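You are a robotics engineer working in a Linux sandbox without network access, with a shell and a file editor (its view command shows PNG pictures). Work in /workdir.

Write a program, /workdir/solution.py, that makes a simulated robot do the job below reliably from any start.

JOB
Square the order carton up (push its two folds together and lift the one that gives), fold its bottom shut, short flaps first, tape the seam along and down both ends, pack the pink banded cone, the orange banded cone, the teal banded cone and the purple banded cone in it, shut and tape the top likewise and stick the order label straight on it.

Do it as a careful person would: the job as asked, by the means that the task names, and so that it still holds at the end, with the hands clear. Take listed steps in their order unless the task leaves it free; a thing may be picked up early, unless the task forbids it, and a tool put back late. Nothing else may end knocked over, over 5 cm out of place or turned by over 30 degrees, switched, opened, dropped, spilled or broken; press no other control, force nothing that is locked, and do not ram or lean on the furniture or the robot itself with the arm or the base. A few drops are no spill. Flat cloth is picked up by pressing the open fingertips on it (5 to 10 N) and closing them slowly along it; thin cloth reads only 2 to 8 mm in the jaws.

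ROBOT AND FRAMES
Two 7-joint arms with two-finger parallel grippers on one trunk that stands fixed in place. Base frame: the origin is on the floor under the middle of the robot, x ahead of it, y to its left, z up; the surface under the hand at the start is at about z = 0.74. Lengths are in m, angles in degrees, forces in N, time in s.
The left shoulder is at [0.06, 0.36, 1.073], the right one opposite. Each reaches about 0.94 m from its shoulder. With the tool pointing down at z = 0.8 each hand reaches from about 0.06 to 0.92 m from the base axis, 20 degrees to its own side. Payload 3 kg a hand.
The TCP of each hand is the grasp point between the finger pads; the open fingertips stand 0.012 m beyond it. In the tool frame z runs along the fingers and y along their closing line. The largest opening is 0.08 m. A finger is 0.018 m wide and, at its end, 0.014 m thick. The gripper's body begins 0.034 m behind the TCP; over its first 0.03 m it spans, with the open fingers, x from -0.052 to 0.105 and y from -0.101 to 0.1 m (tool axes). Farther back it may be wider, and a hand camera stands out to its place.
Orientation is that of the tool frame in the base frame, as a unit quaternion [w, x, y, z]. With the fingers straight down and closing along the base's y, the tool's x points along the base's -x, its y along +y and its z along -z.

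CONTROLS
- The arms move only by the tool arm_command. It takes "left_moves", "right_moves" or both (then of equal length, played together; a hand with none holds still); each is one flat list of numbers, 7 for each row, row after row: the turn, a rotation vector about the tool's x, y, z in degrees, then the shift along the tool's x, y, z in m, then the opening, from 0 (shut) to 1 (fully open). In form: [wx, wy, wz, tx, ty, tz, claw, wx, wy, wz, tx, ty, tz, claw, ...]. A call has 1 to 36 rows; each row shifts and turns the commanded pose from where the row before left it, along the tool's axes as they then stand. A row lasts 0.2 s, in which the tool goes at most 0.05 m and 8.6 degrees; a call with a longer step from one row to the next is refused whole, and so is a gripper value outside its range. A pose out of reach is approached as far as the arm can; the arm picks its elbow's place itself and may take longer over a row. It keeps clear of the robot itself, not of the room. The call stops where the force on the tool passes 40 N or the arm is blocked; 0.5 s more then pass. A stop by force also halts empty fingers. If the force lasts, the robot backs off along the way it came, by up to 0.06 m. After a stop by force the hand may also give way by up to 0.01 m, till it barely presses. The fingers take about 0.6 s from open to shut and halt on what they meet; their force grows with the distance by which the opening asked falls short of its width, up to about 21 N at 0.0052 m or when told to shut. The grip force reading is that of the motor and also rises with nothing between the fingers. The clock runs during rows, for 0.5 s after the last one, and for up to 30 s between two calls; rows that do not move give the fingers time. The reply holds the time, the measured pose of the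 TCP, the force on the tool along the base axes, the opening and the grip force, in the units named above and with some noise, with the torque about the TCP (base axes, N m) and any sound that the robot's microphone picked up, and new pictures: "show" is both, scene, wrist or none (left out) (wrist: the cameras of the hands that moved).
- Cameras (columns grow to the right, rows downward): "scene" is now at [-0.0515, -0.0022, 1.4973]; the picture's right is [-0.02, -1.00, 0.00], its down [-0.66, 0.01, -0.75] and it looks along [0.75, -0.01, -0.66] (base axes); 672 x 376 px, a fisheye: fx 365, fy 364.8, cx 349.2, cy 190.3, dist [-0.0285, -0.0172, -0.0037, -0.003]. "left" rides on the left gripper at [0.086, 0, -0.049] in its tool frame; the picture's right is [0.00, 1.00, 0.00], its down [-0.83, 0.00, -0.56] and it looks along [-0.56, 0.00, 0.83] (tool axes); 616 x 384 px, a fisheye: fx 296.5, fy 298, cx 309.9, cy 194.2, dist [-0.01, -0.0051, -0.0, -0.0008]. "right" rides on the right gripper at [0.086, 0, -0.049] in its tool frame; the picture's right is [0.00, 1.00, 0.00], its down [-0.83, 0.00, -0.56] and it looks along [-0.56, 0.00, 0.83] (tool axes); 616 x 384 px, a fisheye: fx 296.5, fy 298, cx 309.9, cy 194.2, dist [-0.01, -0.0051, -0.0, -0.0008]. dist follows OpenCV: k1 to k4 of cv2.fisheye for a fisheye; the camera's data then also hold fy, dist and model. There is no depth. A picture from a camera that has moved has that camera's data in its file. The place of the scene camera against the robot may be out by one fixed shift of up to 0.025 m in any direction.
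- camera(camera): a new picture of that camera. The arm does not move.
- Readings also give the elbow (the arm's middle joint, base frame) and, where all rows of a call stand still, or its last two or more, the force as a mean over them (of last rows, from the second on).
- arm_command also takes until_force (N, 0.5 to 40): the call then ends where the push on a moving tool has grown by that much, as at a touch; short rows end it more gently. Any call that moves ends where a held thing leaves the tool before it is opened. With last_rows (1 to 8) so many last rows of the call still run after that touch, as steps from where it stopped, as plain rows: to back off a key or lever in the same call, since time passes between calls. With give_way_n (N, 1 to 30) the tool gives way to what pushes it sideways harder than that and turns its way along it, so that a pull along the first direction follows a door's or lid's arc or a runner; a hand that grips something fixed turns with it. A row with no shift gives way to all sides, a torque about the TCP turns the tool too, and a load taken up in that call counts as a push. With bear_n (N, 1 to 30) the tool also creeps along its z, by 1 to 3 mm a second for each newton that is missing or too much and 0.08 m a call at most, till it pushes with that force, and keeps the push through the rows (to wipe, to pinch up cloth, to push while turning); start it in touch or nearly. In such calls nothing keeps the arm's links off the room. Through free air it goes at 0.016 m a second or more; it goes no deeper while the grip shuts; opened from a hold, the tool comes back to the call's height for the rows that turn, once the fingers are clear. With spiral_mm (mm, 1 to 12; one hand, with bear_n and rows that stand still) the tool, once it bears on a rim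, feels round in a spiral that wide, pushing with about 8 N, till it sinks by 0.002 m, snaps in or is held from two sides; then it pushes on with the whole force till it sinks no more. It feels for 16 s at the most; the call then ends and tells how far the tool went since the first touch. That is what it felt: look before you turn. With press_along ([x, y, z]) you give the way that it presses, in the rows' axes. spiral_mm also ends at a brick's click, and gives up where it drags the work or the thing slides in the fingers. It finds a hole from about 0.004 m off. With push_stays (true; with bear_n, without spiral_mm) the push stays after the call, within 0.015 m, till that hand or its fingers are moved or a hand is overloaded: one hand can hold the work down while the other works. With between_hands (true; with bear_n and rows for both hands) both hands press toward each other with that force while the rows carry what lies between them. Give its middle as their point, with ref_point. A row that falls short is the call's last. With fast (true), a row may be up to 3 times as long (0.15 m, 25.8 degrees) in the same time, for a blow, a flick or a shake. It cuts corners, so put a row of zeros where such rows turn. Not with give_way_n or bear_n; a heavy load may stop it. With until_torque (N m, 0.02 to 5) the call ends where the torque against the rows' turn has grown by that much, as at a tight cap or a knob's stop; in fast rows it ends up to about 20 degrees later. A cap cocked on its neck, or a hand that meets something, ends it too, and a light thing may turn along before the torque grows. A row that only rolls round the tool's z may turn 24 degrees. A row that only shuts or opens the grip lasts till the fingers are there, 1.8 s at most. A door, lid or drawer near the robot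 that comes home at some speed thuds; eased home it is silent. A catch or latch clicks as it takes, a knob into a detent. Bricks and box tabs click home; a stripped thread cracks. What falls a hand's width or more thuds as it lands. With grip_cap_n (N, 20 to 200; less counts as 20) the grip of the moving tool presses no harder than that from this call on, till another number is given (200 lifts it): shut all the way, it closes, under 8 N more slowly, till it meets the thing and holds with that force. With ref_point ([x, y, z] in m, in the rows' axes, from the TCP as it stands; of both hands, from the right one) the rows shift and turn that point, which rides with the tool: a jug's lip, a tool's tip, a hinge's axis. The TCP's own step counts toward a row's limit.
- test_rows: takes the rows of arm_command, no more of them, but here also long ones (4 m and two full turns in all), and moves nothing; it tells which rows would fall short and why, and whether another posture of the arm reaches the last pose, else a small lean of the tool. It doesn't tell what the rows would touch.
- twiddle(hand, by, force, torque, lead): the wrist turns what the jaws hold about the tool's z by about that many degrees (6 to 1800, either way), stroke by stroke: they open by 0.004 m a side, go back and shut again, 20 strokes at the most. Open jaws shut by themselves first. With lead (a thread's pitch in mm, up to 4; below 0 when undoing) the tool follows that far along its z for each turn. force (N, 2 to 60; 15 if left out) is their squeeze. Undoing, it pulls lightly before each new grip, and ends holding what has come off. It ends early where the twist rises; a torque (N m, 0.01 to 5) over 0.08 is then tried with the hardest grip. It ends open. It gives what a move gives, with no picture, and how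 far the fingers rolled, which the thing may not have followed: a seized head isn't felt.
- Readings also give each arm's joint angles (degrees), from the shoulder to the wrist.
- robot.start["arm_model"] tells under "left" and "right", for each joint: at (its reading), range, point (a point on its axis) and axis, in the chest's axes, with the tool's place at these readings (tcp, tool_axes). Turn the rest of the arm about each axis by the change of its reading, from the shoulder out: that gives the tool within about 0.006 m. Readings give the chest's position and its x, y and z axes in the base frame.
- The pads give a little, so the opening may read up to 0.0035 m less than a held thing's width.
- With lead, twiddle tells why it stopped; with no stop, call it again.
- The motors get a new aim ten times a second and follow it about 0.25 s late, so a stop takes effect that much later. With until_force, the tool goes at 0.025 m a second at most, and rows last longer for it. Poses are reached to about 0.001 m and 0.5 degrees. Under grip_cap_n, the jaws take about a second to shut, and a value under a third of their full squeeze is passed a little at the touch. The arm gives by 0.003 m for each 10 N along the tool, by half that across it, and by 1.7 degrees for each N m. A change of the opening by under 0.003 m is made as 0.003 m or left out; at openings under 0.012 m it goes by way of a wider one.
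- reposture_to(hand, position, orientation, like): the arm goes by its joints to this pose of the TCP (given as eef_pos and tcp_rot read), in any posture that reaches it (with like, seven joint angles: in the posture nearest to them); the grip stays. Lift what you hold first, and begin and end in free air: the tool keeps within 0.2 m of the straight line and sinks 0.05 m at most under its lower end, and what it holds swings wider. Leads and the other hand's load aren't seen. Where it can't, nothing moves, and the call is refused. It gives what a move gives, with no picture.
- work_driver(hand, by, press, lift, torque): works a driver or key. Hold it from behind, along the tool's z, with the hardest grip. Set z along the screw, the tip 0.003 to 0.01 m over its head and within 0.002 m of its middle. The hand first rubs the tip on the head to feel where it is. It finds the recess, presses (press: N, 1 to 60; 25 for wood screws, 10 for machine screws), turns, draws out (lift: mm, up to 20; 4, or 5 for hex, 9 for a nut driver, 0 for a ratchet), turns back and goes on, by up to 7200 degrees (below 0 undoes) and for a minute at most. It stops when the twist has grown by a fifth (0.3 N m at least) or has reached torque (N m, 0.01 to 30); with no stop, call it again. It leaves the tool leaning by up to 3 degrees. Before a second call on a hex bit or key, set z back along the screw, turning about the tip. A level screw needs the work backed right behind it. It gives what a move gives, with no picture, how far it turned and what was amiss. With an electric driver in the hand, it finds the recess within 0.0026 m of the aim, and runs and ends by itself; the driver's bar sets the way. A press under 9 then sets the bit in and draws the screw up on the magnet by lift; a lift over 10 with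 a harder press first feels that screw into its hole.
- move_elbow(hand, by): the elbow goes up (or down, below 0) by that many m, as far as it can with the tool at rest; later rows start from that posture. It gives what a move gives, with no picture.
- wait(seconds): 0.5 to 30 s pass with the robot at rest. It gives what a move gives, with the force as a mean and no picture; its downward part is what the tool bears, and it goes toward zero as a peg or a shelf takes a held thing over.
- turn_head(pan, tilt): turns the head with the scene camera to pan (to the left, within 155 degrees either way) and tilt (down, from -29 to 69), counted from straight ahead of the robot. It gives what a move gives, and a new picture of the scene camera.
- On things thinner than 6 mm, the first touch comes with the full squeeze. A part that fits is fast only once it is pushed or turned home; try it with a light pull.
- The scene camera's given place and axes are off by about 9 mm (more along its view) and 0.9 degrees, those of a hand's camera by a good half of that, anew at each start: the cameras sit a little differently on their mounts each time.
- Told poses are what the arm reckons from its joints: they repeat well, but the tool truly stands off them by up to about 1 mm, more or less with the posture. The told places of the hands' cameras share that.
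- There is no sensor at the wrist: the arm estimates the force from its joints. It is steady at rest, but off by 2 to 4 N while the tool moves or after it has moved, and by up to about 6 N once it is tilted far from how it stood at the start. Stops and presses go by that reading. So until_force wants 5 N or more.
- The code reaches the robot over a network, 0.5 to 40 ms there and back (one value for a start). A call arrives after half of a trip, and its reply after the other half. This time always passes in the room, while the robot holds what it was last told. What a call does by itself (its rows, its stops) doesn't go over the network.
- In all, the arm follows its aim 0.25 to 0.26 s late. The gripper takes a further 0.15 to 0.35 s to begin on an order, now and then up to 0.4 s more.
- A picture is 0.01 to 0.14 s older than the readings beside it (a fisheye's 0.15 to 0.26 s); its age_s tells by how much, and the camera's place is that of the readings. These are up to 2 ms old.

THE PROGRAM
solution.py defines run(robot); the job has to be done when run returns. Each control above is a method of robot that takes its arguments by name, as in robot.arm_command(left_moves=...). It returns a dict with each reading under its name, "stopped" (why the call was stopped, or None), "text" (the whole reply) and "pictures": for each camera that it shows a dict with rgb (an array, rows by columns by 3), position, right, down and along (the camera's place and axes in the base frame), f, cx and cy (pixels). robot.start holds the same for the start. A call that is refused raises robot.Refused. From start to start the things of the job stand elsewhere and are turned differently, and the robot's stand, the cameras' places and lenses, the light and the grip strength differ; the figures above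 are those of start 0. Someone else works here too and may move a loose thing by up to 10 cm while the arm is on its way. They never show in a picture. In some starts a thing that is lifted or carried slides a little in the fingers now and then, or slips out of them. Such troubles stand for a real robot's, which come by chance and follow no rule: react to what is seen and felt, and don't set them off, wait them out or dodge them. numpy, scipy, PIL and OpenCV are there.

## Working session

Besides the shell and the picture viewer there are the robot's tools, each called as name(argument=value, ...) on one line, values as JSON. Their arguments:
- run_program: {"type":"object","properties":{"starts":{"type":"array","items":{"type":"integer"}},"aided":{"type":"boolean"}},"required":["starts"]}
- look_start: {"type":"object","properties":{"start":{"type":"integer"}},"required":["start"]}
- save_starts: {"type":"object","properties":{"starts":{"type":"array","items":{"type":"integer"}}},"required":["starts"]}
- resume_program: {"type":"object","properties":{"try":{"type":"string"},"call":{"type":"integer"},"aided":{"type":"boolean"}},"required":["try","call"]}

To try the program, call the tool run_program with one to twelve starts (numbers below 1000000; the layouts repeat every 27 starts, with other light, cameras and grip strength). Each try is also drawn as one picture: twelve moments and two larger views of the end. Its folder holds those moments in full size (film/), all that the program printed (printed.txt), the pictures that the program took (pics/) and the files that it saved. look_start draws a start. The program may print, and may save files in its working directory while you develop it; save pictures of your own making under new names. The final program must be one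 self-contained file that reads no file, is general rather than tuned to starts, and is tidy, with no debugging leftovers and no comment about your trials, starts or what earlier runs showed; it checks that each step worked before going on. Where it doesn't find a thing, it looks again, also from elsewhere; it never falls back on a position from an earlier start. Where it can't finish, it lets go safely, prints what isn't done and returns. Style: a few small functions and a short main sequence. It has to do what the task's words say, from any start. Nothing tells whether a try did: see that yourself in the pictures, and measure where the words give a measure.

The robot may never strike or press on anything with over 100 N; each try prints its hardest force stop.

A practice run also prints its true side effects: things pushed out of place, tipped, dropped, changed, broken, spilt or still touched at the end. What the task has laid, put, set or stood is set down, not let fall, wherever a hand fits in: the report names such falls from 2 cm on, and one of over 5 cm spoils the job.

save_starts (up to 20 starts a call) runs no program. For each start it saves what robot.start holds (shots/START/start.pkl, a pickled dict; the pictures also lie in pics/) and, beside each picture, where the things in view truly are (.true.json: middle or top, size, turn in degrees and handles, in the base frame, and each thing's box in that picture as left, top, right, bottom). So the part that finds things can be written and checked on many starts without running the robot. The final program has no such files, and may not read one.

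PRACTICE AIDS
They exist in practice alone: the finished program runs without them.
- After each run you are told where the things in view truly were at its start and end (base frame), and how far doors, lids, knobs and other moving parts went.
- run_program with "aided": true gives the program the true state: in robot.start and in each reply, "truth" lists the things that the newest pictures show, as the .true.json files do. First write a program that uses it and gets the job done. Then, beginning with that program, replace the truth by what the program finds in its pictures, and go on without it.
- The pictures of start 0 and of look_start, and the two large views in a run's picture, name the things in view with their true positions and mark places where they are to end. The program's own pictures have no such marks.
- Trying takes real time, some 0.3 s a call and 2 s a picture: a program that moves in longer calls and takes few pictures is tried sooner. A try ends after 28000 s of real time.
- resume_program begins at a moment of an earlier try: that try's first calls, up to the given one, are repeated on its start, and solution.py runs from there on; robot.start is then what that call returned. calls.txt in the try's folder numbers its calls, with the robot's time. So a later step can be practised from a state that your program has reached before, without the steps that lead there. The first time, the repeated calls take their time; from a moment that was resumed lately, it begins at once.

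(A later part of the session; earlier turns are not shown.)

View /workdir/v/b.png

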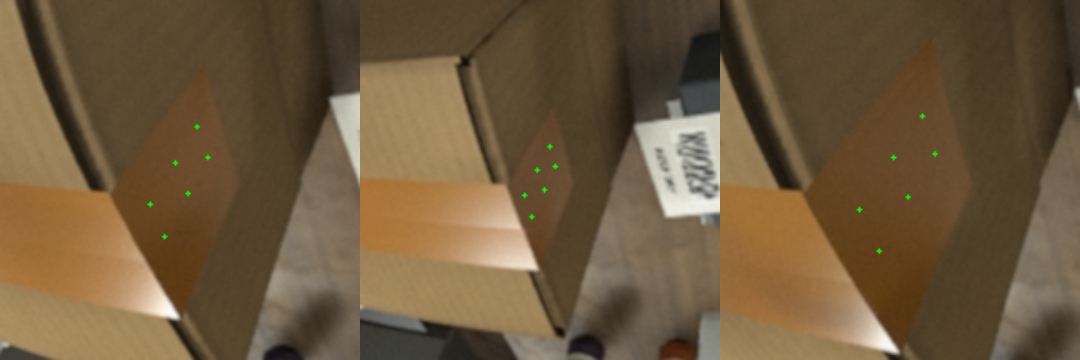

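View /workdir/v/a.png

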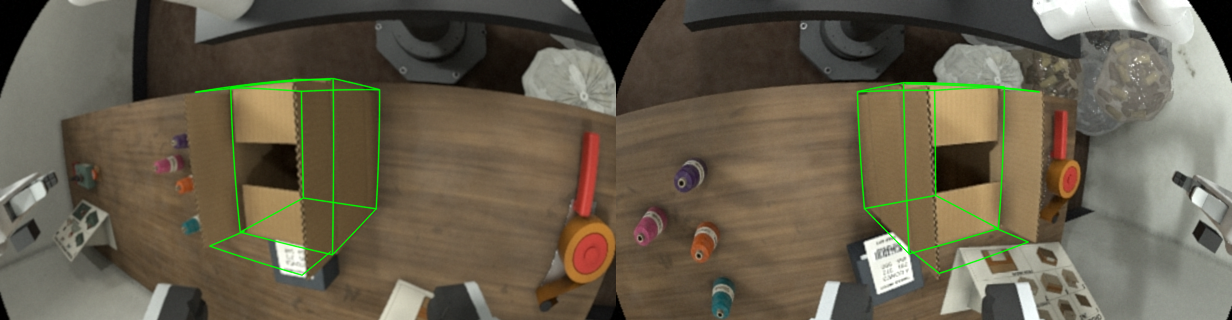

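```bash
cd /workdir; wc -l src/*.py; cat src/a_core.py src/b_see.py
```

```text
  283 src/a_core.py
  303 src/b_see.py
  161 src/c_room.py
  158 src/d_paths.py
   90 src/dbg.py
  269 src/e_steps.py
  257 src/f_seal.py
   49 src/g_main.py
    3 src/t1.py
 1573 total
"""Squares up the order carton, tapes its bottom, packs four cones, tapes its top and labels it."""
from collections import namedtuple
from contextlib import suppress
from functools import reduce
from itertools import combinations

import cv2
import numpy as np
from scipy import ndimage, optimize
from scipy.spatial.transform import Rotation

X, Y, Z = np.eye(3)
SIDE = {"left": 1, "right": -1}
TABLE = 0.74
CRUISE = 1.13                    # a hand at this height clears everything on the table
TIP = 0.012                      # the fingertips stand this far beyond the TCP
LENS = np.array([0.086, 0, -0.049])
LENS_AXES = np.array([[0, -0.8268, -0.5625], [1, 0, 0], [0, -0.5625, 0.8268]])


class Failed(Exception):
    """A step could not be done."""


# ---------------------------------------------------------------- geometry

def vec(*values):
    return np.array(values, float)


def unit(v):
    return np.asarray(v, float) / np.linalg.norm(v)


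def sin(degrees):
    return np.sin(np.radians(degrees))


def cos(degrees):
    return np.cos(np.radians(degrees))


def rot(axis, degrees):
    return Rotation.from_rotvec(unit(axis) * np.radians(degrees)).as_matrix()


def frame(z, x):
    """The tool's axes with the fingers along z and the camera's side toward x."""
    z = unit(z)
    x = unit(x - z * np.dot(x, z))
    return np.column_stack([x, np.cross(z, x), z])


def tip_pose(point, axes):
    return point - TIP * axes[:, 2], axes


def raised(pose, by):
    return pose[0] + Z * by, pose[1]


def pair(*poses):
    """A path of the left hand about a thing's middle, with the right hand opposite."""
    half = rot(Z, 180)
    return {"left": list(poses), "right": [(half @ point, half @ axes) for point, axes in poses]}


def above(paths, by):
    """The first pose of each path, raised."""
    return {hand: [raised(path[0], by)] for hand, path in paths.items()}


def joined(*parts):
    return {hand: [pose for part in parts for pose in part.get(hand, [])] for hand in SIDE
            if any(hand in part for part in parts)}


def view_pose(eye, target, down):
    """The tool's pose that has its camera at eye, looking at target."""
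    along = unit(target - eye)
    down = unit(down - along * np.dot(down, along))
    axes = np.column_stack([np.cross(down, along), down, along]) @ LENS_AXES.T
    return eye - axes @ LENS, frame(axes[:, 2], axes[:, 0])


class Spot(namedtuple("Spot", "x y yaw z", defaults=(0.0, TABLE))):
    """A level frame: s is its forward axis and t the one to its left."""

    @property
    def s(self):
        return vec(cos(self.yaw), sin(self.yaw), 0)

    @property
    def t(self):
        return vec(-sin(self.yaw), cos(self.yaw), 0)

    def at(self, s=0.0, t=0.0, z=0.0):
        return vec(self.x, self.y, self.z + z) + self.s * s + self.t * t

    def place(self, points):
        return self.at() + np.asarray(points) @ np.array([self.s, self.t, Z])

    def local(self, points):
        return (np.asarray(points) - self.at()) @ np.array([self.s, self.t, Z]).T

    def pose(self, pose):
        return self.place(pose[0]), rot(Z, self.yaw) @ pose[1]

    def paths(self, paths):
        return {hand: [self.pose(pose) for pose in path] for hand, path in paths.items()}

    def shifted(self, s=0.0, t=0.0, turn=0.0, z=0.0):
        return Spot(*self.at(s, t)[:2], self.yaw + turn, self.z + z)

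    def toward(self, other, part):
        return Spot(*(vec(*self) * (1 - part) + vec(*other) * part))

    def near(self, other, distance, degrees):
        return np.hypot(self.x - other.x, self.y - other.y) < distance and abs(self.yaw - other.yaw) < degrees


def between(start, end, count):
    return [start.toward(end, part) for part in np.linspace(0, 1, count + 1)[1:]]


# ---------------------------------------------------------------- the robot

class Arm:
    """The kinematics of one arm, to choose a posture that lasts through a whole path."""

    def __init__(self, start, hand):
        model, chest = start["arm_model"][hand], np.array(start["chest position"])
        self.home, self.limits = np.array(model["at"]), np.array(model["range"]) + [4, -4]
        self.points, self.axes = np.array(model["point"]) + chest, np.array([unit(a) for a in model["axis"]])
        self.tool = np.array(model["tcp"]) + chest, np.array(model["tool_axes"]).T

    def forward(self, joints):
        turn, shift, points, axes = np.eye(3), np.zeros(3), [], []
        steps = Rotation.from_rotvec(self.axes * np.radians(joints - self.home)[:, None]).as_matrix()
        for axis, point, step in zip(self.axes, self.points, steps):
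            points.append(turn @ point + shift)
            axes.append(turn @ axis)
            turn, shift = turn @ step, shift + turn @ (point - step @ point)
        return turn @ self.tool[0] + shift, turn @ self.tool[1], np.array(points), np.array(axes)

    def inverse(self, pose, joints):
        for _ in range(30):
            tcp, tool, points, axes = self.forward(joints)
            error = np.r_[pose[0] - tcp, 0.3 * Rotation.from_matrix(pose[1] @ tool.T).as_rotvec()]
            jacobian = np.vstack([np.cross(axes, tcp - points).T, 0.3 * axes.T])
            inverse = jacobian.T @ np.linalg.inv(jacobian @ jacobian.T + 1e-4 * np.eye(6))
            elbow_up = vec(0, 0, -0.3 * np.radians(joints[2]), 0, 0, 0, 0)
            step = np.degrees(inverse @ error + (np.eye(7) - inverse @ jacobian) @ elbow_up)
            joints = np.clip(joints + step * min(1, 25 / (np.abs(step).max() + 1e-9)), *self.limits.T)
            if np.abs(step).max() < 0.2:
                break
        return joints, np.linalg.norm(error)

    def posture(self, path):
        """The joint angles at the path's first pose from which the rest is the easiest."""
        choices = []
        for seed in ((10, 15, 0, 115, roll, 60, spin) for roll in (-90, 0, 90) for spin in (-150, -45, 60)):
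            joints = first = self.inverse(path[0], vec(*seed))[0]
            cost = 0
            for pose in path:
                joints, error = self.inverse(pose, joints)
                margin = min((joints - self.limits[:, 0]).min(), (self.limits[:, 1] - joints).min())
                cost += 100 * error + (abs(joints[2]) + abs(joints[4])) / 300 + max(0, 16 - margin) / 30
            choices.append((cost, list(first)))
        return min(choices)[1]


class Bot:
    """The robot, moved by poses (position, axes) in the base frame."""

    def __init__(self, robot):
        self.robot, self.reply, self.heard = robot, robot.start, ""
        self.arms = {hand: Arm(robot.start, hand) for hand in SIDE}
        self.aim = {hand: self.pose(hand) for hand in SIDE}
        self.claw = {hand: min(1.0, self.opening(hand) / 0.08) for hand in SIDE}
        self.mount = {hand: np.zeros(6) for hand in SIDE}
        self.white = {hand: np.zeros(3) for hand in SIDE}
        self.pinning = None      # the hand that has to stay where it is, holding flaps down

    def pose(self, hand):
        w, *xyz = self.reply[hand + "_tcp_rot"]
        return vec(*self.reply[hand + "_eef_pos"]), Rotation.from_quat([*xyz, w]).as_matrix()

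    def force(self, hand):
        return vec(*self.reply[hand + "_force"])

    def opening(self, hand):
        return self.reply[hand + "_opening"]

    def lag(self, hand):
        """How far the hand stands off its commanded place."""
        return self.pose(hand)[0] - self.aim[hand][0]

    def call(self, control, **arguments):
        self.reply = getattr(self.robot, control)(**arguments)
        self.heard += "".join(line for line in self.reply["text"].splitlines() if line.startswith("heard"))
        return not self.reply["stopped"]

    def rows(self, paths, step, turn):
        """Straight paths cut into rows of equal number: for each hand a list of (row, pose after it)."""
        now, rows = dict(self.aim), {hand: [] for hand in paths}
        for goals in zip(*paths.values()):
            legs = {hand: (goal[0] - now[hand][0], Rotation.from_matrix(now[hand][1].T @ goal[1]).as_rotvec())
                    for hand, goal in zip(paths, goals)}
            count = int(max(max(np.linalg.norm(shift) / step, np.degrees(np.linalg.norm(spin)) / turn)
                            for shift, spin in legs.values()) * 0.999) + 1
            for hand, (shift, spin) in legs.items():
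                for _ in range(count):
                    position, axes = now[hand]
                    now[hand] = position + shift / count, axes @ Rotation.from_rotvec(spin / count).as_matrix()
                    rows[hand].append(([*np.degrees(spin / count), *(axes.T @ shift / count), self.claw[hand]], now[hand]))
        return rows

    def move(self, paths, step=0.045, turn=8, claw=None, again=True, **options):
        """Plays a pose or a list of poses for each hand named; False if that was stopped."""
        paths = {hand: path if isinstance(path, list) else [path] for hand, path in paths.items()}
        if claw is not None:
            self.claw.update(dict.fromkeys(paths, claw))
        rows = self.rows(paths, step, turn)
        moves = {hand + "_moves": [float(v) for row, _ in rows[hand][:36] for v in row] for hand in rows}
        free = self.call("arm_command", **moves, **options)
        astray = [hand for hand in rows if not free or hand + " hand out of reach" in self.reply["text"]]
        self.aim.update({hand: self.pose(hand) if hand in astray else rows[hand][:36][-1][1] for hand in rows})
        rest = {hand: [pose for _, pose in rows[hand][36:]] for hand in rows}
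        if free and any(rest.values()):
            return self.move(rest, step, turn, **options)
        if free and astray and again:
            return self.move({hand: path[-1] for hand, path in paths.items()}, step, turn, again=False, **options)
        return free

    def shift(self, shifts, **options):
        return self.move({hand: (self.aim[hand][0] + by, self.aim[hand][1]) for hand, by in shifts.items()}, **options)

    def grip(self, hand, claw):
        self.shift({hand: 0 * Z}, claw=claw)
        return self.opening(hand)

    def clear(self):
        """Takes the hands up and out to their own sides, above everything on the table."""
        self.move({hand: [raised(pose, max(0, CRUISE - pose[0][2])), (self.perch(hand), pose[1])]
                   for hand, pose in self.aim.items() if hand != self.pinning})

    @staticmethod
    def perch(hand, aside=0.27):
        return vec(0.5, aside * SIDE[hand], 1.18)

    def fly(self, paths, claw=None):
        """Goes by way of the perch to the first pose of each path, in a posture that suits the whole path."""
        paths = {hand: path if isinstance(path, list) else [path] for hand, path in paths.items()}
        self.clear()
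        for hand, path in paths.items():
            pose = self.perch(hand, 0.27 if len(paths) > 1 else np.clip(path[0][0][1] * SIDE[hand], 0.1, 0.4)), path[0][1]
            x, y, z, w = Rotation.from_matrix(pose[1]).as_quat().tolist()
            try:
                free = self.call("reposture_to", hand=hand, position=pose[0].tolist(), orientation=[w, x, y, z],
                                 like=[float(v) for v in self.arms[hand].posture([pose] + path)])
                self.aim[hand] = pose if free else self.pose(hand)
            except self.robot.Refused:
                self.move({hand: pose})
        return self.move({hand: path[0] for hand, path in paths.items()}, claw=claw)

    def press(self, ways, force, stiffness, reach):
        """Moves the hands along their ways till they push with that force; False if nothing resists within reach."""
        def push():
            return np.mean([-self.force(hand) @ way for hand, way in ways.items()])

        free, gone = push(), 0
        while push() - free < force - 1.5:
            step = (force - push() + free) / stiffness
            gone += step
            if gone > reach or not self.shift({hand: way * step for hand, way in ways.items()}, step=0.004):
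                return False
        return True

    def picture(self, hand):
        self.call("wait", seconds=0.5)
        data = self.robot.camera(camera=hand)["pictures"][hand]
        return Picture(data, self.mount[hand], self.white[hand])


# ---------------------------------------------------------------- pictures

HUES = {"pink": (19, 13, 0.3), "orange": (-34, 11, 0.5), "teal": (182, 35, 0.15), "purple": (55, 25, 0.18),
        "red": (-7, 11, 0.4), "tape": (-60, 12, 0.55), "card": (-61, 9, 0.34), "wood": (-46, 9, 0.15)}
WOOD = vec(4.88, 4.67, 4.44)     # log of the table's colour in neutral light
FINGER_ROW = 292                 # the fingers hide what is below this row of a hand's picture


def blur(image, width):
    return cv2.GaussianBlur(np.asarray(image, np.float32), (0, 0), width)


def level_grid(z, step, xs=(0.25, 1.0), ys=(-0.75, 0.7)):
    x, y = np.meshgrid(np.arange(*xs, step), np.arange(*ys, step), indexing="ij")
    return np.stack([x, y, np.full_like(x, z)], -1)


class Picture:
    """A fisheye picture; mount is the camera's true turn and shift from its told place, white its colour cast."""

    def __init__(self, data, mount, white):
        self.data, self.layers = data, {}
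        self.colour = (np.log(np.asarray(data["rgb"], np.float32) + 4) - white).astype(np.float32)
        axes = np.array([data["right"], data["down"], data["along"]], float).T
        self.eye = np.array(data["position"]) + axes @ mount[3:]
        self.axes = axes @ Rotation.from_rotvec(mount[:3]).as_matrix()

    def pixels(self, points):
        seen = ((np.asarray(points) - self.eye) @ self.axes).astype(np.float32)
        radius = np.hypot(seen[..., :1], seen[..., 1:2]) + 1e-9
        angle = np.minimum(np.arctan2(radius, seen[..., 2:]), 1.5)
        stretch = np.polyval(np.float32([*self.data["dist"][::-1], 1]), angle * angle)
        focal, centre = np.float32([[self.data["f"], self.data["fy"]], [self.data["cx"], self.data["cy"]]])
        return centre + focal * seen[..., :2] * (angle * stretch / radius)

    @staticmethod
    def read(image, pixels):
        """The image's values at the pixels; nan where it shows nothing of the room."""
        flat = np.resize(pixels, (pixels.size // 2000 + 1, 1000, 2))
        values = cv2.remap(image[:FINGER_ROW], flat, None, cv2.INTER_LINEAR, borderValue=[np.nan] * 4)
        return values.reshape(flat.size // 2, -1)[:pixels.size // 2].reshape(pixels.shape[:-1] + image.shape[2:])

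    def sample(self, points, name=None):
        return self.read(self.colour if name is None else self.mask(name), self.pixels(points))

    def mask(self, name):
        if name not in self.layers:
            red, green, blue = cv2.split(blur(self.colour, 0.8))
            depth, hue = cv2.cartToPolar(red - green, blue - green, angleInDegrees=True)
            if name in HUES:
                middle, width, least = HUES[name]
                mask = (np.abs((hue - middle + 180) % 360 - 180) < width) & (depth > least)
            else:
                mask = (depth < 0.2) & (green > WOOD[1] + 0.25 if name == "white" else green < WOOD[1] + 0.25)
            self.layers[name] = blur(mask, 0.8)
        return self.layers[name]

    def contrast(self, lines, width):
        """How strong an edge lies along each line (points on the last axis but one), from 0 to 1."""
        if width not in self.layers:
            self.layers[width] = [slope * width for slope in np.gradient(blur(self.colour, width), axis=(1, 0))]
        pixels = self.pixels(lines)
        along, middles = np.diff(pixels, axis=-2), (pixels[..., 1:, :] + pixels[..., :-1, :]) / 2
        along /= np.linalg.norm(along, axis=-1, keepdims=True) + 1e-6
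        rightward, downward = (self.read(slope, middles) for slope in self.layers[width])
        strength = np.linalg.norm((rightward * along[..., 1:] - downward * along[..., :1]).mean(-2), axis=-1)
        return strength / (strength + 0.1)


def grain(picture, grid, width):
    """The table's grain on the grid, how it changes with the camera's mount, and where it is seen."""
    rays, grey = grid - picture.eye, np.nan_to_num(picture.sample(grid).mean(-1))
    wood = (-rays[..., 2] > 0.6 * np.linalg.norm(rays, axis=-1)) & (np.abs(grey - WOOD.mean()) < 0.55)
    wood &= blur(np.nan_to_num(picture.sample(grid, "wood")), 1) > 0.5
    wood = ndimage.binary_erosion(wood, iterations=3)
    fine = [blur(grey * wood, w) / (blur(wood, w) + 1e-6) for w in (width, 3 * width)]
    slope = np.stack(np.gradient(fine[0] - fine[1], grid[1, 0, 0] - grid[0, 0, 0]), -1)
    pull = np.dstack([slope, -(slope * rays[..., :2]).sum(-1) / rays[..., 2]])
    change = -np.dstack([np.cross(rays, pull) @ picture.axes, pull @ picture.axes])
    return fine[0] - fine[1], change, wood & (blur(wood, 1.5 * width) > 0.9)


def calibrate(bot, shots):
    """Finds the hand cameras' colour casts and true mounts from the table in the shots (hand, camera's data)."""
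    hands, prior = list(SIDE), np.tile([1 / 0.008] * 3 + [1 / 0.005] * 3, 2) ** 2
    for hand in hands:
        table = level_grid(TABLE, 0.01, (0.45, 0.8), (-0.7, 0.5))
        colours = [Picture(data, np.zeros(6), 0).sample(table) for owner, data in shots if owner == hand]
        bot.white[hand] = np.nanmedian(colours, (0, 1, 2)) - WOOD
    for step, width in [(0.006, 1.5)] * 4 + [(0.004, 1.0)] * 5 + [(0.003, 0.8)] * 5:
        grid = level_grid(TABLE, step)
        maps = [(hands.index(hand), *grain(Picture(data, bot.mount[hand], bot.white[hand]), grid, width))
                for hand, data in shots]
        mounts = np.concatenate([bot.mount[hand] for hand in hands])
        normal, side = np.diag(prior), -prior * mounts
        for (a, fine_a, change_a, seen_a), (b, fine_b, change_b, seen_b) in combinations(maps, 2):
            both = seen_a & seen_b
            error, jacobian = (fine_a - fine_b)[both], np.zeros((both.sum(), 12))
            jacobian[:, 6 * a:6 * a + 6] += change_a[both]
            jacobian[:, 6 * b:6 * b + 6] -= change_b[both]
            weight = 0.02 / (0.012 ** 2 + error ** 2)
            normal, side = normal + jacobian.T * weight @ jacobian, side - jacobian.T @ (weight * error)
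        bot.mount.update(zip(hands, (mounts + 1.6 * np.linalg.solve(normal, side)).reshape(2, 6)))


# ---------------------------------------------------------------- shapes

FLAP, LEAFLET_SLOPE = 0.075, 0.51
UPRIGHT, INVERTED = 0.123, 0.197               # height of the upper flaps' hinges, either way up
Shape = namedtuple("Shape", "patches lines")   # points of each colour, and edges, in a thing's own frame
Fit = namedtuple("Fit", "spot angle cover sharpness")


def anneal(score, low, high, count):
    """The best (x, y, yaw, angle) between low and high by score(tries, size), where size shrinks from 1."""
    random = np.random.default_rng(1)
    tries = random.uniform(low, high, (count, 4))
    for size in 0.72 ** np.arange(13):
        best = tries[np.argsort(-score(tries, size))[:int(4 + 50 * size)]]
        steps = random.normal(size=(420, 4)) * [0.012, 0.012, 8, 12] * size
        tries = np.vstack([best, np.clip(np.resize(best, steps.shape) + steps, low, high)])
        tries[-80:, 3] = random.uniform(low[3], high[3], 80)
    return best[0]


def spread_out(points, tries):
    """Points of a thing's own frame at each of the tries."""
    turns = Rotation.from_euler("z", -tries[:, 2:3], degrees=True).as_matrix()
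    return (points @ turns + np.insert(tries[:, None, :2], 2, TABLE, -1)).astype(np.float32)


def match(pictures, shapes, tries, width):
    """Score, colour cover and edge sharpness of tries of a shape that is given at the angles 0, 90 and 180."""
    along, across = cos(tries[:, 3]), sin(tries[:, 3])
    weights = np.column_stack([1 + along - across, 2 * across, 1 - along - across]) / 2

    def placed(parts):
        points = (weights @ np.reshape(parts, (3, -1))).reshape(len(tries), -1, 3)
        return spread_out(points, tries).reshape((len(tries),) + np.shape(parts)[1:])

    def tally(values, even):
        seen = (~np.isnan(values)).sum((0, 2))
        return np.nansum(values - even, (0, 2)) / values.shape[2], np.nansum(values, (0, 2)) / np.maximum(seen, 1)

    patches = {name: placed([shape.patches[name] for shape in shapes]) for name in shapes[0].patches}
    score, cover = np.mean([tally(np.array([picture.sample(points, name) for picture in pictures]), 0.25)
                            for name, points in patches.items()], 0)
    if not width:
        return score, cover, 0 * cover
    lines = placed([shape.lines for shape in shapes])
    edge, sharpness = tally(np.array([picture.contrast(lines, width) for picture in pictures]), 0.2)
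    return score * min(1, width / 4) + 2 * edge, cover, sharpness


def locate(pictures, shape, guess, spread, angles=(0, 0)):
    """Where shape(angle) best fits the pictures, within spread (x, y, yaw) of the guess."""
    shapes = [shape(angle) for angle in (0, 90, 180)]
    low, high = vec(*vec(*guess[:3]) - spread, angles[0]), vec(*vec(*guess[:3]) + spread, angles[1])

    def score(tries, size):
        by_colour = size == 1 and all(spread[:2])
        return match(pictures, shapes, tries, 0 if by_colour else 4 if size > 0.3 else 2 if size > 0.1 else 1)[0]

    best = anneal(score, low, high, int(np.clip(np.prod((high - low) / [0.02, 0.02, 20, 30] + 1), 1500, 9000)))
    _, cover, sharpness = match(pictures, shapes, best[None], 1)
    return Fit(Spot(*best[:3]), best[3], cover[0], sharpness[0])


def outline(*corners, piece=0.04):
    """A run of straight edges, cut into lines of four points."""
    lines = []
    for a, b in zip(corners, corners[1:]):
        knots = np.linspace(a, b, max(1, round(np.linalg.norm(np.subtract(a, b)) / piece)) + 1)
        lines += [np.linspace(p, q, 4) for p, q in zip(knots, knots[1:])]
    return lines


def ring(centre, radius, count=8):
    angles = np.arange(count)[:, None] * 360 / count
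    return centre + radius * (X * cos(angles) + Y * sin(angles))


def circle(centre, radius):
    points = ring(centre, radius, 18)
    return [np.roll(points, -n, 0)[:4] for n in range(0, 18, 3)]


def lattice(xs, ys, z):
    return [vec(x, y, z) for x in xs for y in ys]


def rectangle(xs, ys, z):
    return outline(*[vec(xs[i], ys[j], z) for i, j in ((0, 0), (1, 0), (1, 1), (0, 1), (0, 0))])


def cone_shape(colour):
    yarn = np.vstack([ring(Z * 0.084, 0.013), ring(Z * 0.07, 0.014), ring(Z * 0.008, 0.018)])
    return lambda _: Shape({colour: yarn}, circle(Z * 0.085, 0.0165) + circle(Z * 0.095, 0.004))


def fallen_shape(colour):
    """A cone on its side, from its middle, with the tip toward s."""
    def arc(s, most=60):
        radius = 0.0192 - 0.097 * s
        return [vec(s, radius * sin(angle), 0.018 - 0.087 * s + radius * cos(angle)) for angle in np.linspace(-most, most, 4)]

    sides = [line for end in (0, 3) for line in outline(arc(-0.038, 90)[end], arc(0.036, 90)[end], piece=0.025)]
    yarn = [point for s in (-0.034, -0.02, 0.017, 0.031) for point in arc(s)]
    return lambda _: Shape({colour: yarn, "white": arc(-0.001, 40)}, sides + [arc(-0.0115), arc(0.0085)])


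def gun_shape(_):
    """The tape gun on its side, from the middle of its roller."""
    hub = vec(-0.105, 0.0588, 0.055)
    return Shape({"red": [*ring(hub, 0.028), *lattice(np.linspace(-0.27, -0.18, 4), (0.027, 0.039), 0.04)]},
                 circle(hub, 0.038) + circle(hub, 0.0535) + rectangle((-0.292, -0.166), (0.022, 0.044), 0.042))


def label_shape(_):
    """The label on its feeder."""
    white = lattice((-0.05, -0.038, 0, 0.025, 0.05), (-0.032, 0.032), 0.075)
    slate = lattice((-0.015, 0.02, 0.05), (-0.049, 0.049), 0.075) + lattice([0.07], (-0.04, 0, 0.04), 0.075)
    return Shape({"white": white, "slate": slate}, rectangle((-0.057, 0.057), (-0.038, 0.038), 0.075))


def leaflet_shape(_):
    """The standing leaflet's face, from the middle of its foot."""
    def face(t, height):
        return vec(LEAFLET_SLOPE * height, t, height)
    white = [face(t, 0.006) for t in np.linspace(-0.2, 0.2, 9)] + [face(t, h) for t in (-0.2, 0.2) for h in (0.05, 0.1, 0.15)]
    table = lattice([-0.012], np.linspace(-0.2, 0.2, 9), 0) + lattice([0], (-0.225, 0.225), 0)
    return Shape({"white": white, "wood": table},
                 outline(face(-0.21, 0.2), face(-0.21, 0), face(0.21, 0), face(0.21, 0.2)))


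def table_shape(_):
    """The table's front edge."""
    return Shape({"wood": lattice((0.01, 0.03, 0.06), np.linspace(-0.7, 0.45, 12), 0)},
                 outline(-0.7 * Y, 0.45 * Y, piece=0.06))


def lying_shape(angle):
    """The carton on its long wall, opened by that angle, from the middle of its flat outline."""
    left = vec(0, 0.182, 0.003)
    ridge = left + 0.152 * (Z * sin(angle) - Y * cos(angle)) + Z * 0.004
    right = ridge - Y * 0.212
    card = [a + (b - a) * k + X * s for a, b in ((left, ridge), (ridge, right)) for k in (0.08, 0.5, 0.92)
            for s in (-0.125, -0.04, 0.04, 0.125)]
    rim = [corner + X * s for s, corners in ((0.135, (left, ridge, right)), (-0.135, (right, ridge, left))) for corner in corners]
    return Shape({"card": card}, outline(*rim, rim[0]))


def corners(angle, height, out=0.0):
    """The corners of the standing carton whose walls meet at that angle."""
    across = X * cos(angle) + Y * sin(angle)
    return [X * (0.107 + out) * s + across * (0.077 + out) * t + Z * height for s, t in ((1, 1), (-1, 1), (-1, -1), (1, -1))]


def walls(angle, height):
    """The standing carton's upright folds and its foot."""
    foot = corners(angle, 0, 0.001)
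    card = [corner + Z * z for corner in corners(angle, 0, -0.015) for z in (0.02, height / 2, height - 0.02)]
    posts = [line for corner in foot for line in outline(corner, corner + Z * height, piece=0.06)]
    return Shape({"card": card}, outline(*foot, foot[0], piece=0.07) + posts)


def tube_shape(top):
    """The carton on end with its flaps straight up, its walls meeting at the angle."""
    def shape(angle):
        a, b, c, d = corners(angle, top + FLAP)
        card, lines = walls(angle, top)
        for start, end, lower in ((a, b, 0), (b, c, 0.004), (c, d, 0), (d, a, 0.004)):
            lines = lines + outline(start * 0.98 + end * 0.02 - Z * lower, end * 0.98 + start * 0.02 - Z * lower, piece=0.1)
        return Shape(card, lines)
    return shape


def flaps_shape(top, out):
    """The squared carton with its short (out is X) or long (out is Y) upper flaps folded inward by the angle."""
    def shape(angle):
        (card, lines), rim = walls(90, top), corners(90, top + 0.001, 0.001)
        lines = lines + outline(*rim, rim[0], piece=0.07)
        for way in (out, -out):
            hinge = way * [0.107, 0.077, 0] + Z * (top - 0.004 * abs(way[0]))
            along, flap = np.cross(Z, way) * [0.104, 0.073, 0], FLAP * (Z * cos(angle) - way * sin(angle))
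            lines = lines + outline(hinge + along, hinge + along + flap, hinge - along + flap, hinge - along)
        return Shape(card, lines)
    return shape


def shut_shape(top):
    """The carton with its upper flaps shut."""
    card, lines = walls(90, top)
    rim = corners(90, top + 0.001, 0.001)
    return lambda _: Shape(card, lines + outline(*rim, rim[0]))


def stuck_shape(_):
    """The label on the carton's top."""
    white = lattice((-0.05, -0.038, 0, 0.025, 0.05), (-0.032, 0.032), UPRIGHT + 0.003)
    return Shape({"white": white}, rectangle((-0.057, 0.057), (-0.038, 0.038), UPRIGHT + 0.003))
```

```bash
cd /workdir; cat src/c_room.py src/d_paths.py
```

```text
# ---------------------------------------------------------------- the room

CONES = ("pink", "orange", "teal", "purple")
SEARCH = {"edge": (table_shape, (0.42, 0, 0), (0.18, 0, 0)), "leaflet": (leaflet_shape, (0.85, 0.1, 0), (0.22, 0.3, 25)),
          "gun": (gun_shape, (0.72, 0.3, 0), (0.25, 0.3, 40)), "label": (label_shape, (0.68, -0.1, 0), (0.27, 0.4, 45)),
          "carton": (lambda _: lying_shape(2), (0.6, 0.1, 0), (0.25, 0.3, 45)),
          **{colour: (cone_shape(colour), (0.6, -0.1, 0), (0.35, 0.65, 0)) for colour in CONES}}
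BLOCKS = {"edge": [(-1, -0.045, -2, 2, -1, -0.04)], "leaflet": [(0, 0.3, -0.21, 0.21, -1, 0.268)],
          "gun": [(-0.295, -0.15, 0.01, 0.06, -1, 0.046), (-0.16, -0.05, 0.004, 0.114, -1, 0.058),
                  (-0.06, 0.012, -0.012, 0.04, -1, 0.058)],
          "label": [(-0.034, 0.086, -0.059, 0.059, -1, 0.076), (-0.057, 0, -0.038, 0.038, 0.065, 0.076)],
          "lane": [(-0.2, -0.04, -0.11, 0.06, -1, -0.04)],
          **{colour: [(-0.021, 0.021, -0.021, 0.021, -1, 0.095)] for colour in CONES}}
HAND = np.vstack([lattice((-0.01, 0.01), (-0.056, 0.056), TIP), lattice((-0.024, 0.024), np.linspace(-0.1, 0.1, 7), -0.034),
                  lattice([-0.052], (-0.035, 0, 0.035), -0.045), lattice((0.055, 0.086), (-0.025, 0.025), -0.049),
                  lattice([0.105], (-0.025, 0.025), -0.067), ring(-0.13 * Z, 0.05, 6), ring(-0.22 * Z, 0.06, 6)])


def clear_fit(fit):
    return fit.cover > 0.5 and fit.sharpness > 0.3


def swept(paths, body=HAND):
    return np.vstack([point + body @ axes.T for path in paths.values() for point, axes in path])


class Room:
    """Where each thing was last seen, and the search for places with room to work."""

    def __init__(self, bot):
        self.bot, self.spots, self.pictures, self.angle = bot, {}, [], 0

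    def survey(self, shift):
        """Takes pictures of the whole table, from three sides with each hand; the first ones also calibrate the cameras."""
        bot, views, shots = self.bot, {}, []
        for hand, side in SIDE.items():
            eyes = [((0.43, 0.25, 1.27), (0.64, 0.22), X), ((0.55, 0.42, 1.2), (0.58, 0.15), -Y * side),
                    ((0.5, 0.12, 1.16), (0.62, 0.32), X * 0.6 + Y * side * 0.8)]
            views[hand] = [view_pose((vec(*eye) + shift) * [1, side, 1], (vec(*target, TABLE) + shift) * [1, side, 1], down)
                           for eye, target, down in (eyes if side > 0 else [eyes[0], eyes[2], eyes[1]])]
        bot.fly(views, claw=1)
        for poses in zip(*views.values()):
            bot.move(dict(zip(views, poses)))
            shots += [(hand, bot.picture(hand).data) for hand in SIDE]
        if not self.spots:
            calibrate(bot, shots)
        self.pictures = [Picture(data, bot.mount[hand], bot.white[hand]) for hand, data in shots]

    def find_all(self):
        for shift in (vec(0, 0, 0), vec(0.08, 0.1, 0), vec(-0.04, 0.05, 0.03)):
            self.survey(shift)
            fits = {name: locate(self.pictures, *search) for name, search in SEARCH.items() if name not in self.spots}
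            self.spots.update({name: fit.spot for name, fit in fits.items() if clear_fit(fit)})
            if len(self.spots) == len(SEARCH):
                return
        raise Failed("not found: " + ", ".join(set(SEARCH) - set(self.spots)))

    def search(self, name, turn):
        """Looks all over the table for a thing that was lost, and takes the likeliest spot."""
        self.survey(0 * Z)
        self.spots[name] = locate(self.pictures, SEARCH[name][0], (0.6, -0.05, 0), (0.35, 0.7, turn)).spot
        return self.spots[name]

    def overhead(self, spot, height):
        """Two pictures of a spot from above with the right hand."""
        views = [view_pose(spot.at(z=height) + Y * aside, spot.at() + X * 0.03, X) for aside in (-0.05, 0.05)]
        self.bot.fly({"right": views})
        pictures = [self.bot.picture("right")]
        self.bot.move({"right": views[1]})
        return pictures + [self.bot.picture("right")]

    def look(self, name, shape, angles=(90, 90), hands=SIDE, reach=0.13):
        """Finds a thing anew about where it should be, from other sides too if it isn't plain to see."""
        guess, pictures = self.spots[name], []
        for back, aside in ((0.08, 0.22), (0.0, 0.3), (0.18, 0.16)):
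            self.bot.fly({hand: view_pose(vec(guess.x - back, guess.y + aside * SIDE[hand], 1.25),
                                          vec(guess.x + 0.06, guess.y, 0.85), X) for hand in hands})
            pictures += [self.bot.picture(hand) for hand in hands]
            fit = len(pictures) > 1 and locate(pictures, shape, guess, (reach, reach, 40), angles)
            if fit and clear_fit(fit):
                self.spots[name], self.pictures, self.angle = fit.spot, pictures, fit.angle
                return fit
        raise Failed("the " + name + " is not to be seen as it should be")

    def approach(self, name, hand, hover):
        """Takes the hand to hover(spot) over a thing and follows it till it is seen to stay there."""
        shape = SEARCH[name][0]
        for _ in range(5):
            spot = self.spots[name]
            self.bot.move({hand: hover(spot)})
            fit = locate([self.bot.picture(hand)], shape, spot, (0.12, 0.12, 0 if name in CONES else 30))
            if not clear_fit(fit):
                self.look(name, shape, hands=[hand], reach=0.25)
                self.bot.fly({hand: hover(self.spots[name])})
                continue
            self.spots[name] = fit.spot
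            if fit.spot.near(spot, 0.008, 4):
                return fit.spot
        raise Failed("the " + name + " doesn't stay in sight")

    def gaps(self, points, without=()):
        """For each block that stands on the table, how near the points (last axis but one) come to it."""
        gaps = []
        for name, blocks in BLOCKS.items():
            if name in self.spots and name not in without:
                s, t, z = np.moveaxis(self.spots[name].local(points).astype(np.float32), -1, 0)
                if name == "leaflet":
                    s = s - LEAFLET_SLOPE * np.maximum(z, 0)
                gaps += [reduce(np.maximum, (s0 - s, s - s1, t0 - t, t - t1, z0 - z, z - z1)).min(-1)
                         for s0, s1, t0, t1, z0, z1 in blocks]
        return np.array(gaps)

    def crowding(self, tries, body, without=CONES):
        """How tight it is for the body's points at each try: about 1 where something touches."""
        return np.exp(np.minimum(-self.gaps(spread_out(body, tries), without) / 0.009, 5)).sum(0)

    def strain(self, tries, paths):
        """How near the paths at each try come to the arms' reach, near or far, or to the other shoulder: about 1 at the limit."""
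        cost = 0
        for hand, path in paths.items():
            tips, wrists = (spread_out(np.array([point - back * axes[:, 2] for point, axes in path]), tries) for back in (0, 0.207))
            shoulder = self.bot.arms[hand].points[1]
            arms, fingers = wrists - shoulder, (tips - wrists) / 0.207
            reach = np.hypot((arms * fingers).sum(-1), np.linalg.norm(np.cross(arms, fingers), axis=-1) - 0.088)
            across = np.linalg.norm(wrists[..., :2] - shoulder[:2] * [1, -1], axis=-1)
            beyond = np.max([0.222 - reach, reach - 0.725, 0.17 - wrists[..., 0], 0.215 - across], (0, 2))
            cost += np.exp(np.minimum(beyond / 0.015, 5))
        return cost

    def tightness(self, pose, colour):
        """How hard it is for the right hand to be at a pose on the cone of that colour."""
        gap = self.gaps(pose[0] + HAND @ pose[1].T, [colour, "edge"]).min()
        over = {"right": [(pose[0] * [1, 1, 0] + Z * 0.19, pose[1])]}
        return round(np.exp(-min(gap, 0.02) / 0.009) + self.strain(np.zeros((1, 4)), over)[0], 1)

    def plan(self, need, wish):
        """The spot near the wished one that best meets a need, and the cost of any spot."""
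        body = np.unique(np.round(np.vstack([need.body, swept(need.paths)]) / 0.004), axis=0) * 0.004

        def cost(tries):
            total = self.crowding(tries, body) + self.strain(tries, need.paths)
            total += 0.3 * ((tries[:, 2] - np.mean(need.yaws)) / np.ptp(need.yaws) * 2) ** 4
            return total + np.linalg.norm((tries[:, :3] - wish[:3]) / [0.5, 0.5, 150], axis=1)

        best = anneal(lambda tries, _: -cost(tries), vec(0.38, -0.2, need.yaws[0], 0), vec(0.7, 0.21, need.yaws[1], 0), 4000)
        return Spot(*best[:3]), lambda spot: cost(vec(*spot[:3], 0)[None])[0]

    def route(self, body, start, goal):
        """Spots on the way from start to goal, bent so that the body slides clear of everything."""
        line, parts = np.array(between(start, goal, 10))[:, None], np.linspace(0.1, 1, 10)[:, None, None]

        def ways(bends):
            return line + 4 * parts * (1 - parts) * bends

        def score(bends, _):
            tight = self.crowding(ways(bends).reshape(-1, 4), body, ["lane"]).reshape(10, -1).mean(0)
            return -tight - np.linalg.norm(bends / [0.5, 0.5, 150, 1], axis=1)

        return [Spot(*way[0]) for way in ways(anneal(score, -vec(0.1, 0.1, 20, 0), vec(0.1, 0.1, 20, 0), 500))]


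# ---------------------------------------------------------------- paths, each in the frame of the thing it works on

def slanted(way, degrees, x):
    """The tool's axes with the fingers along a level way, dipped by that much."""
    return frame(way * cos(degrees) - Z * sin(degrees), x)


def footprint(points):
    """Points all over a carton with these corners, below the table's top so that its edge counts too."""
    inner = [point * part for point in points for part in (0, 0.5)]
    return np.vstack(outline(*points, points[0], piece=0.09) + inner) * [1, 1, 0] - 0.05 * Z


def drag_paths(up):
    """Shut fingertips on both ends of the flat carton."""
    return pair(tip_pose(vec(0, 0.15, 0.014 + up), rot(X, 8) @ frame(-Z, Y)))


def fold_paths(angle, gap):
    """Fingertips against the folds of the lying carton that is opened by the angle.

    The fingers lean so that the left ones push only the lower sheet and the right ones only the upper.
    The left hand gives way as the rising wall meets its palm."""
    def tip(side, t, z, lean):
        axes = rot(X, lean) @ frame(-Z, Y * side)
        return [tip_pose(vec(0, side * (t + gap), z) + 0.009 * axes[:, 0], axes)]

    palm = max(0, 0.034 - 0.055 * cos(angle) / sin(angle))
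    height = 0.15 * sin(angle) + np.interp(angle, (10, 30, 55, 86), (0.002, -0.004, -0.005, -0.007))
    return {"left": tip(1, 0.183 + palm, 0.002 + palm / 2, -6),
            "right": tip(-1, 0.033 + 0.15 * cos(angle) + 0.008 * sin(angle), height, np.interp(angle, (12, 45), (-8, 0)))}


def pinch_pose(angle, side, back=0.0, up=0.0):
    """The hand of that side at the upper bottom flap of the lying carton."""
    axes = slanted(X, 35, Y * side) @ rot(Y, 15)
    return vec(-0.117, 0.12 - 0.15 * cos(angle), 0.012 + 0.15 * sin(angle) + up) - back * axes[:, 2], axes


def stand_path(angle, side):
    point, axes = pinch_pose(angle, side)
    pivot = vec(0.135, point[1], 0)
    return [(pivot + rot(Y, turn) @ (point - pivot) - X * 0.2 * turn / 90 + Z * min(0.015, turn / 1000),
             rot(Y, turn * 55 / 90) @ axes) for turn in np.linspace(7.5, 90, 12)]


def diagonal(angle):
    """Half the standing carton's diagonal between its first folds, and its turn from the long walls."""
    corner = corners(angle, 0)[0]
    return np.linalg.norm(corner), np.degrees(np.arctan2(corner[1], corner[0]))


def corner_pose(angle, gap=0.0):
    """Shut fingertips on a fold of the standing carton, whose diagonal lies along t."""
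    return tip_pose(vec(0, diagonal(angle)[0] + 0.002 + gap, 0.16), slanted(-Y, 12, Z))


def clasp(height, gap, roll=0.0, dip=7):
    """Fingertips on both long walls, with the hands rolled about t; to lift, nearly level so that their pads bear."""
    return {hand: [tip_pose(vec(0, (0.08 + gap) * side, height), rot(Y, roll) @ slanted(-Y * side, dip * cos(roll), Z))]
            for hand, side in SIDE.items()}


def flap_pose(hinge, out, angle, radius, axes, face, gap=0.0, finger=0):
    """Fingertips on the outer (face 1) or inner (-1) side of a flap that is folded inward by that angle."""
    along, normal = Z * cos(angle) - out * sin(angle), (out * cos(angle) + Z * sin(angle)) * face
    gap += 0.002 + 0.009 * abs(normal @ axes[:, 0]) + 0.007 * abs(normal @ axes[:, 1])
    if face > 0:
        lean = np.degrees(np.arcsin(-axes[:, 2] @ out))
        gap += (FLAP - radius) * np.tan(np.radians(max(0, -angle - lean)))
    return tip_pose(hinge + radius * along + gap * normal + finger * 0.047 * axes[:, 1] * np.sign(axes[:, 1] @ out), axes)


def short_pose(top, angle, face, gap=0.0):
    axes = rot(Y, 5) @ frame(-Z, Y * cos(20) + X * sin(20))
    radius = np.interp(angle, (0, 90, 170), (0.058, 0.04, 0.033))
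    return flap_pose(vec(0.107, 0, top - 0.004), X, angle, radius, axes, face, gap, finger=1)


def long_pose(top, angle, face, gap=0.0):
    axes = slanted(-Y, 27 if face > 0 else 75, Y)
    return flap_pose(vec(0, 0.077, top), Y, angle, np.interp(angle, (0, 90), (0.058, 0.038)), axes, face, gap)


def pin_pose(top, s, t, heading, lean, up):
    """Fingertips on the shut flaps, pointing toward the heading."""
    way = rot(Z, heading) @ X
    return tip_pose(vec(s, t, top + 0.002 + 0.009 * sin(lean) + up), slanted(way, 90 - lean, -way))


ROLLER = vec(0.184, 0.034, 0)    # the tape gun's roller, from the grasp on its handle
HUB = vec(0.0772, -0.027, -0.0246)    # and the middle of its roll's upper face
PRYING = 0.00035                 # the jaws open by this for each degree that the handle is twisted between them
NEAR_END = [(-0.12, -depth, -3) for depth in (0.05, 0.03, 0.01)]    # the roller's places and leans on the end walls
FAR_END = [(0.12, -depth, 58) for depth in (0.012, 0.031, 0.05)]
DROOP = 14                       # the gun's weight turns it in the jaws, by up to twice this
GUN = np.vstack([ring(ROLLER + Z * z, 0.012, 4) for z in (-0.03, 0.03)] + [ring(vec(0.077, -0.026, z), 0.056) for z in (-0.03, 0.03)]
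                + [lattice((-0.11, -0.06), (-0.012, 0.012), 0)]) @ rot(Y, DROOP)


def roller_pose(top, s, z, lean, t=0.0, slide=0.0, droop=DROOP, pry=0.0):
    """The left hand with the gun's roller at s along the seam and z over it, the handle leaning forward.

    The gun has slid along the jaws, drooped between them and pried them apart by the last three."""
    axes = rot(Y, lean) @ frame(-Y, -Z)
    return vec(s, t, top + z) - axes @ (ROLLER + X * slide), axes @ rot(Z, pry) @ rot(Y, droop)


def handle_pose(up=0.0, ahead=0.0):
    """The left hand round the lying gun's handle."""
    return vec(ahead - 0.182, 0.033, 0.03 + up), frame(-Z, X)


def packing_poses(s, t):
    """The axes to take a cone with, and the pose that stands it there with the hand clear of the walls."""
    axes, lean = rot(X, 333 * t - 5) @ frame(-Z, -Y), rot(Y, -7 * np.sign(s))
    return axes, (vec(s, t, 0.008) + lean @ Z * 0.086, lean @ axes)


def label_pose(point, dip):
    return point, slanted(X, dip, -Y) @ rot(Y, 15)


def lay_path():
    """The label's near end, as the label is rolled down beside the seam."""
    steps = [(0.057 - 0.106 * cos(slope), 0.106 * sin(slope), dip) for slope, dip in ((44, 35), (36, 35), (28, 38), (20, 42))]
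    return [label_pose(vec(s, -0.037, UPRIGHT + 0.002 + z), dip) for s, z, dip in steps + [(-0.043, 0.03, 48)]]


Need = namedtuple("Need", "paths body yaws")   # what a step wants room for, and how the carton may be turned for it
BOX = footprint(corners(90, 0))
FLAT = np.vstack(rectangle((-0.135, 0.135), (-0.183, 0.183), 0) + [lattice((-0.07, 0, 0.07), np.linspace(-0.12, 0.12, 5), 0)])
OPENING = Need(joined(fold_paths(2, 0.01), fold_paths(86, 0), {"right": [pinch_pose(23, -1, 0.05)] + stand_path(23, -1)[::4]}),
               np.vstack([FLAT, lattice((-0.11, 0.09), (-0.07, 0.17), -0.05), vec(-0.02, -0.19, -0.05)]), (-50, 28))
LABELLING = Need(joined({"right": lay_path()}, clasp(0.095, 0.025, dip=45)), BOX, (-15, 25))
FLIPPING = Need(joined(clasp(0.08, 0.025), clasp(0.08, 0)), BOX, (-12, 20))


def sealing(top):
    first = 0 if top == INVERTED else -55
    gun = {"left": [roller_pose(top, *place) for place in ((-0.13, -0.05, -3), (-0.1, 0.01, 12), (0.125, -0.05, 58))]}
    flaps = pair(raised(short_pose(top, first / 2, 1, 0.012), 0.035), long_pose(top, first, 1, 0.015))
    flip = [clasp(*place, -180) for place in ((0.155, 0.025), (0.117, 0.025), (0.117, 0)) if top == INVERTED]
    return Need(joined(gun, flaps, *flip), np.vstack([BOX, swept(gun, GUN)]), (-4, 20))


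SQUARING_TURN = 15               # the carton is turned to the right by this much while it is squared


def squaring():
    """In the frame that has the squared carton's diagonal along t."""
    start, square = Spot(0, 0, SQUARING_TURN, 0), Spot(0, 0, 90 - diagonal(90)[1], 0)
    thin, wide = (Spot(0, 0, 90 - diagonal(angle)[1], 0).place(footprint(corners(angle, 0))) for angle in (22, 125))
    paths = joined(start.paths(pair(corner_pose(22, 0.04))), pair(corner_pose(80, 0.04)),
                   square.paths(pair(raised(short_pose(INVERTED, 0, 1, 0.012), 0.035), short_pose(INVERTED, 170, 1))))
    return Need(paths, np.vstack([start.place(thin), start.place(wide) + 0.06 * Z, wide + 0.06 * Z, square.place(BOX)]), (-35, -10))
```

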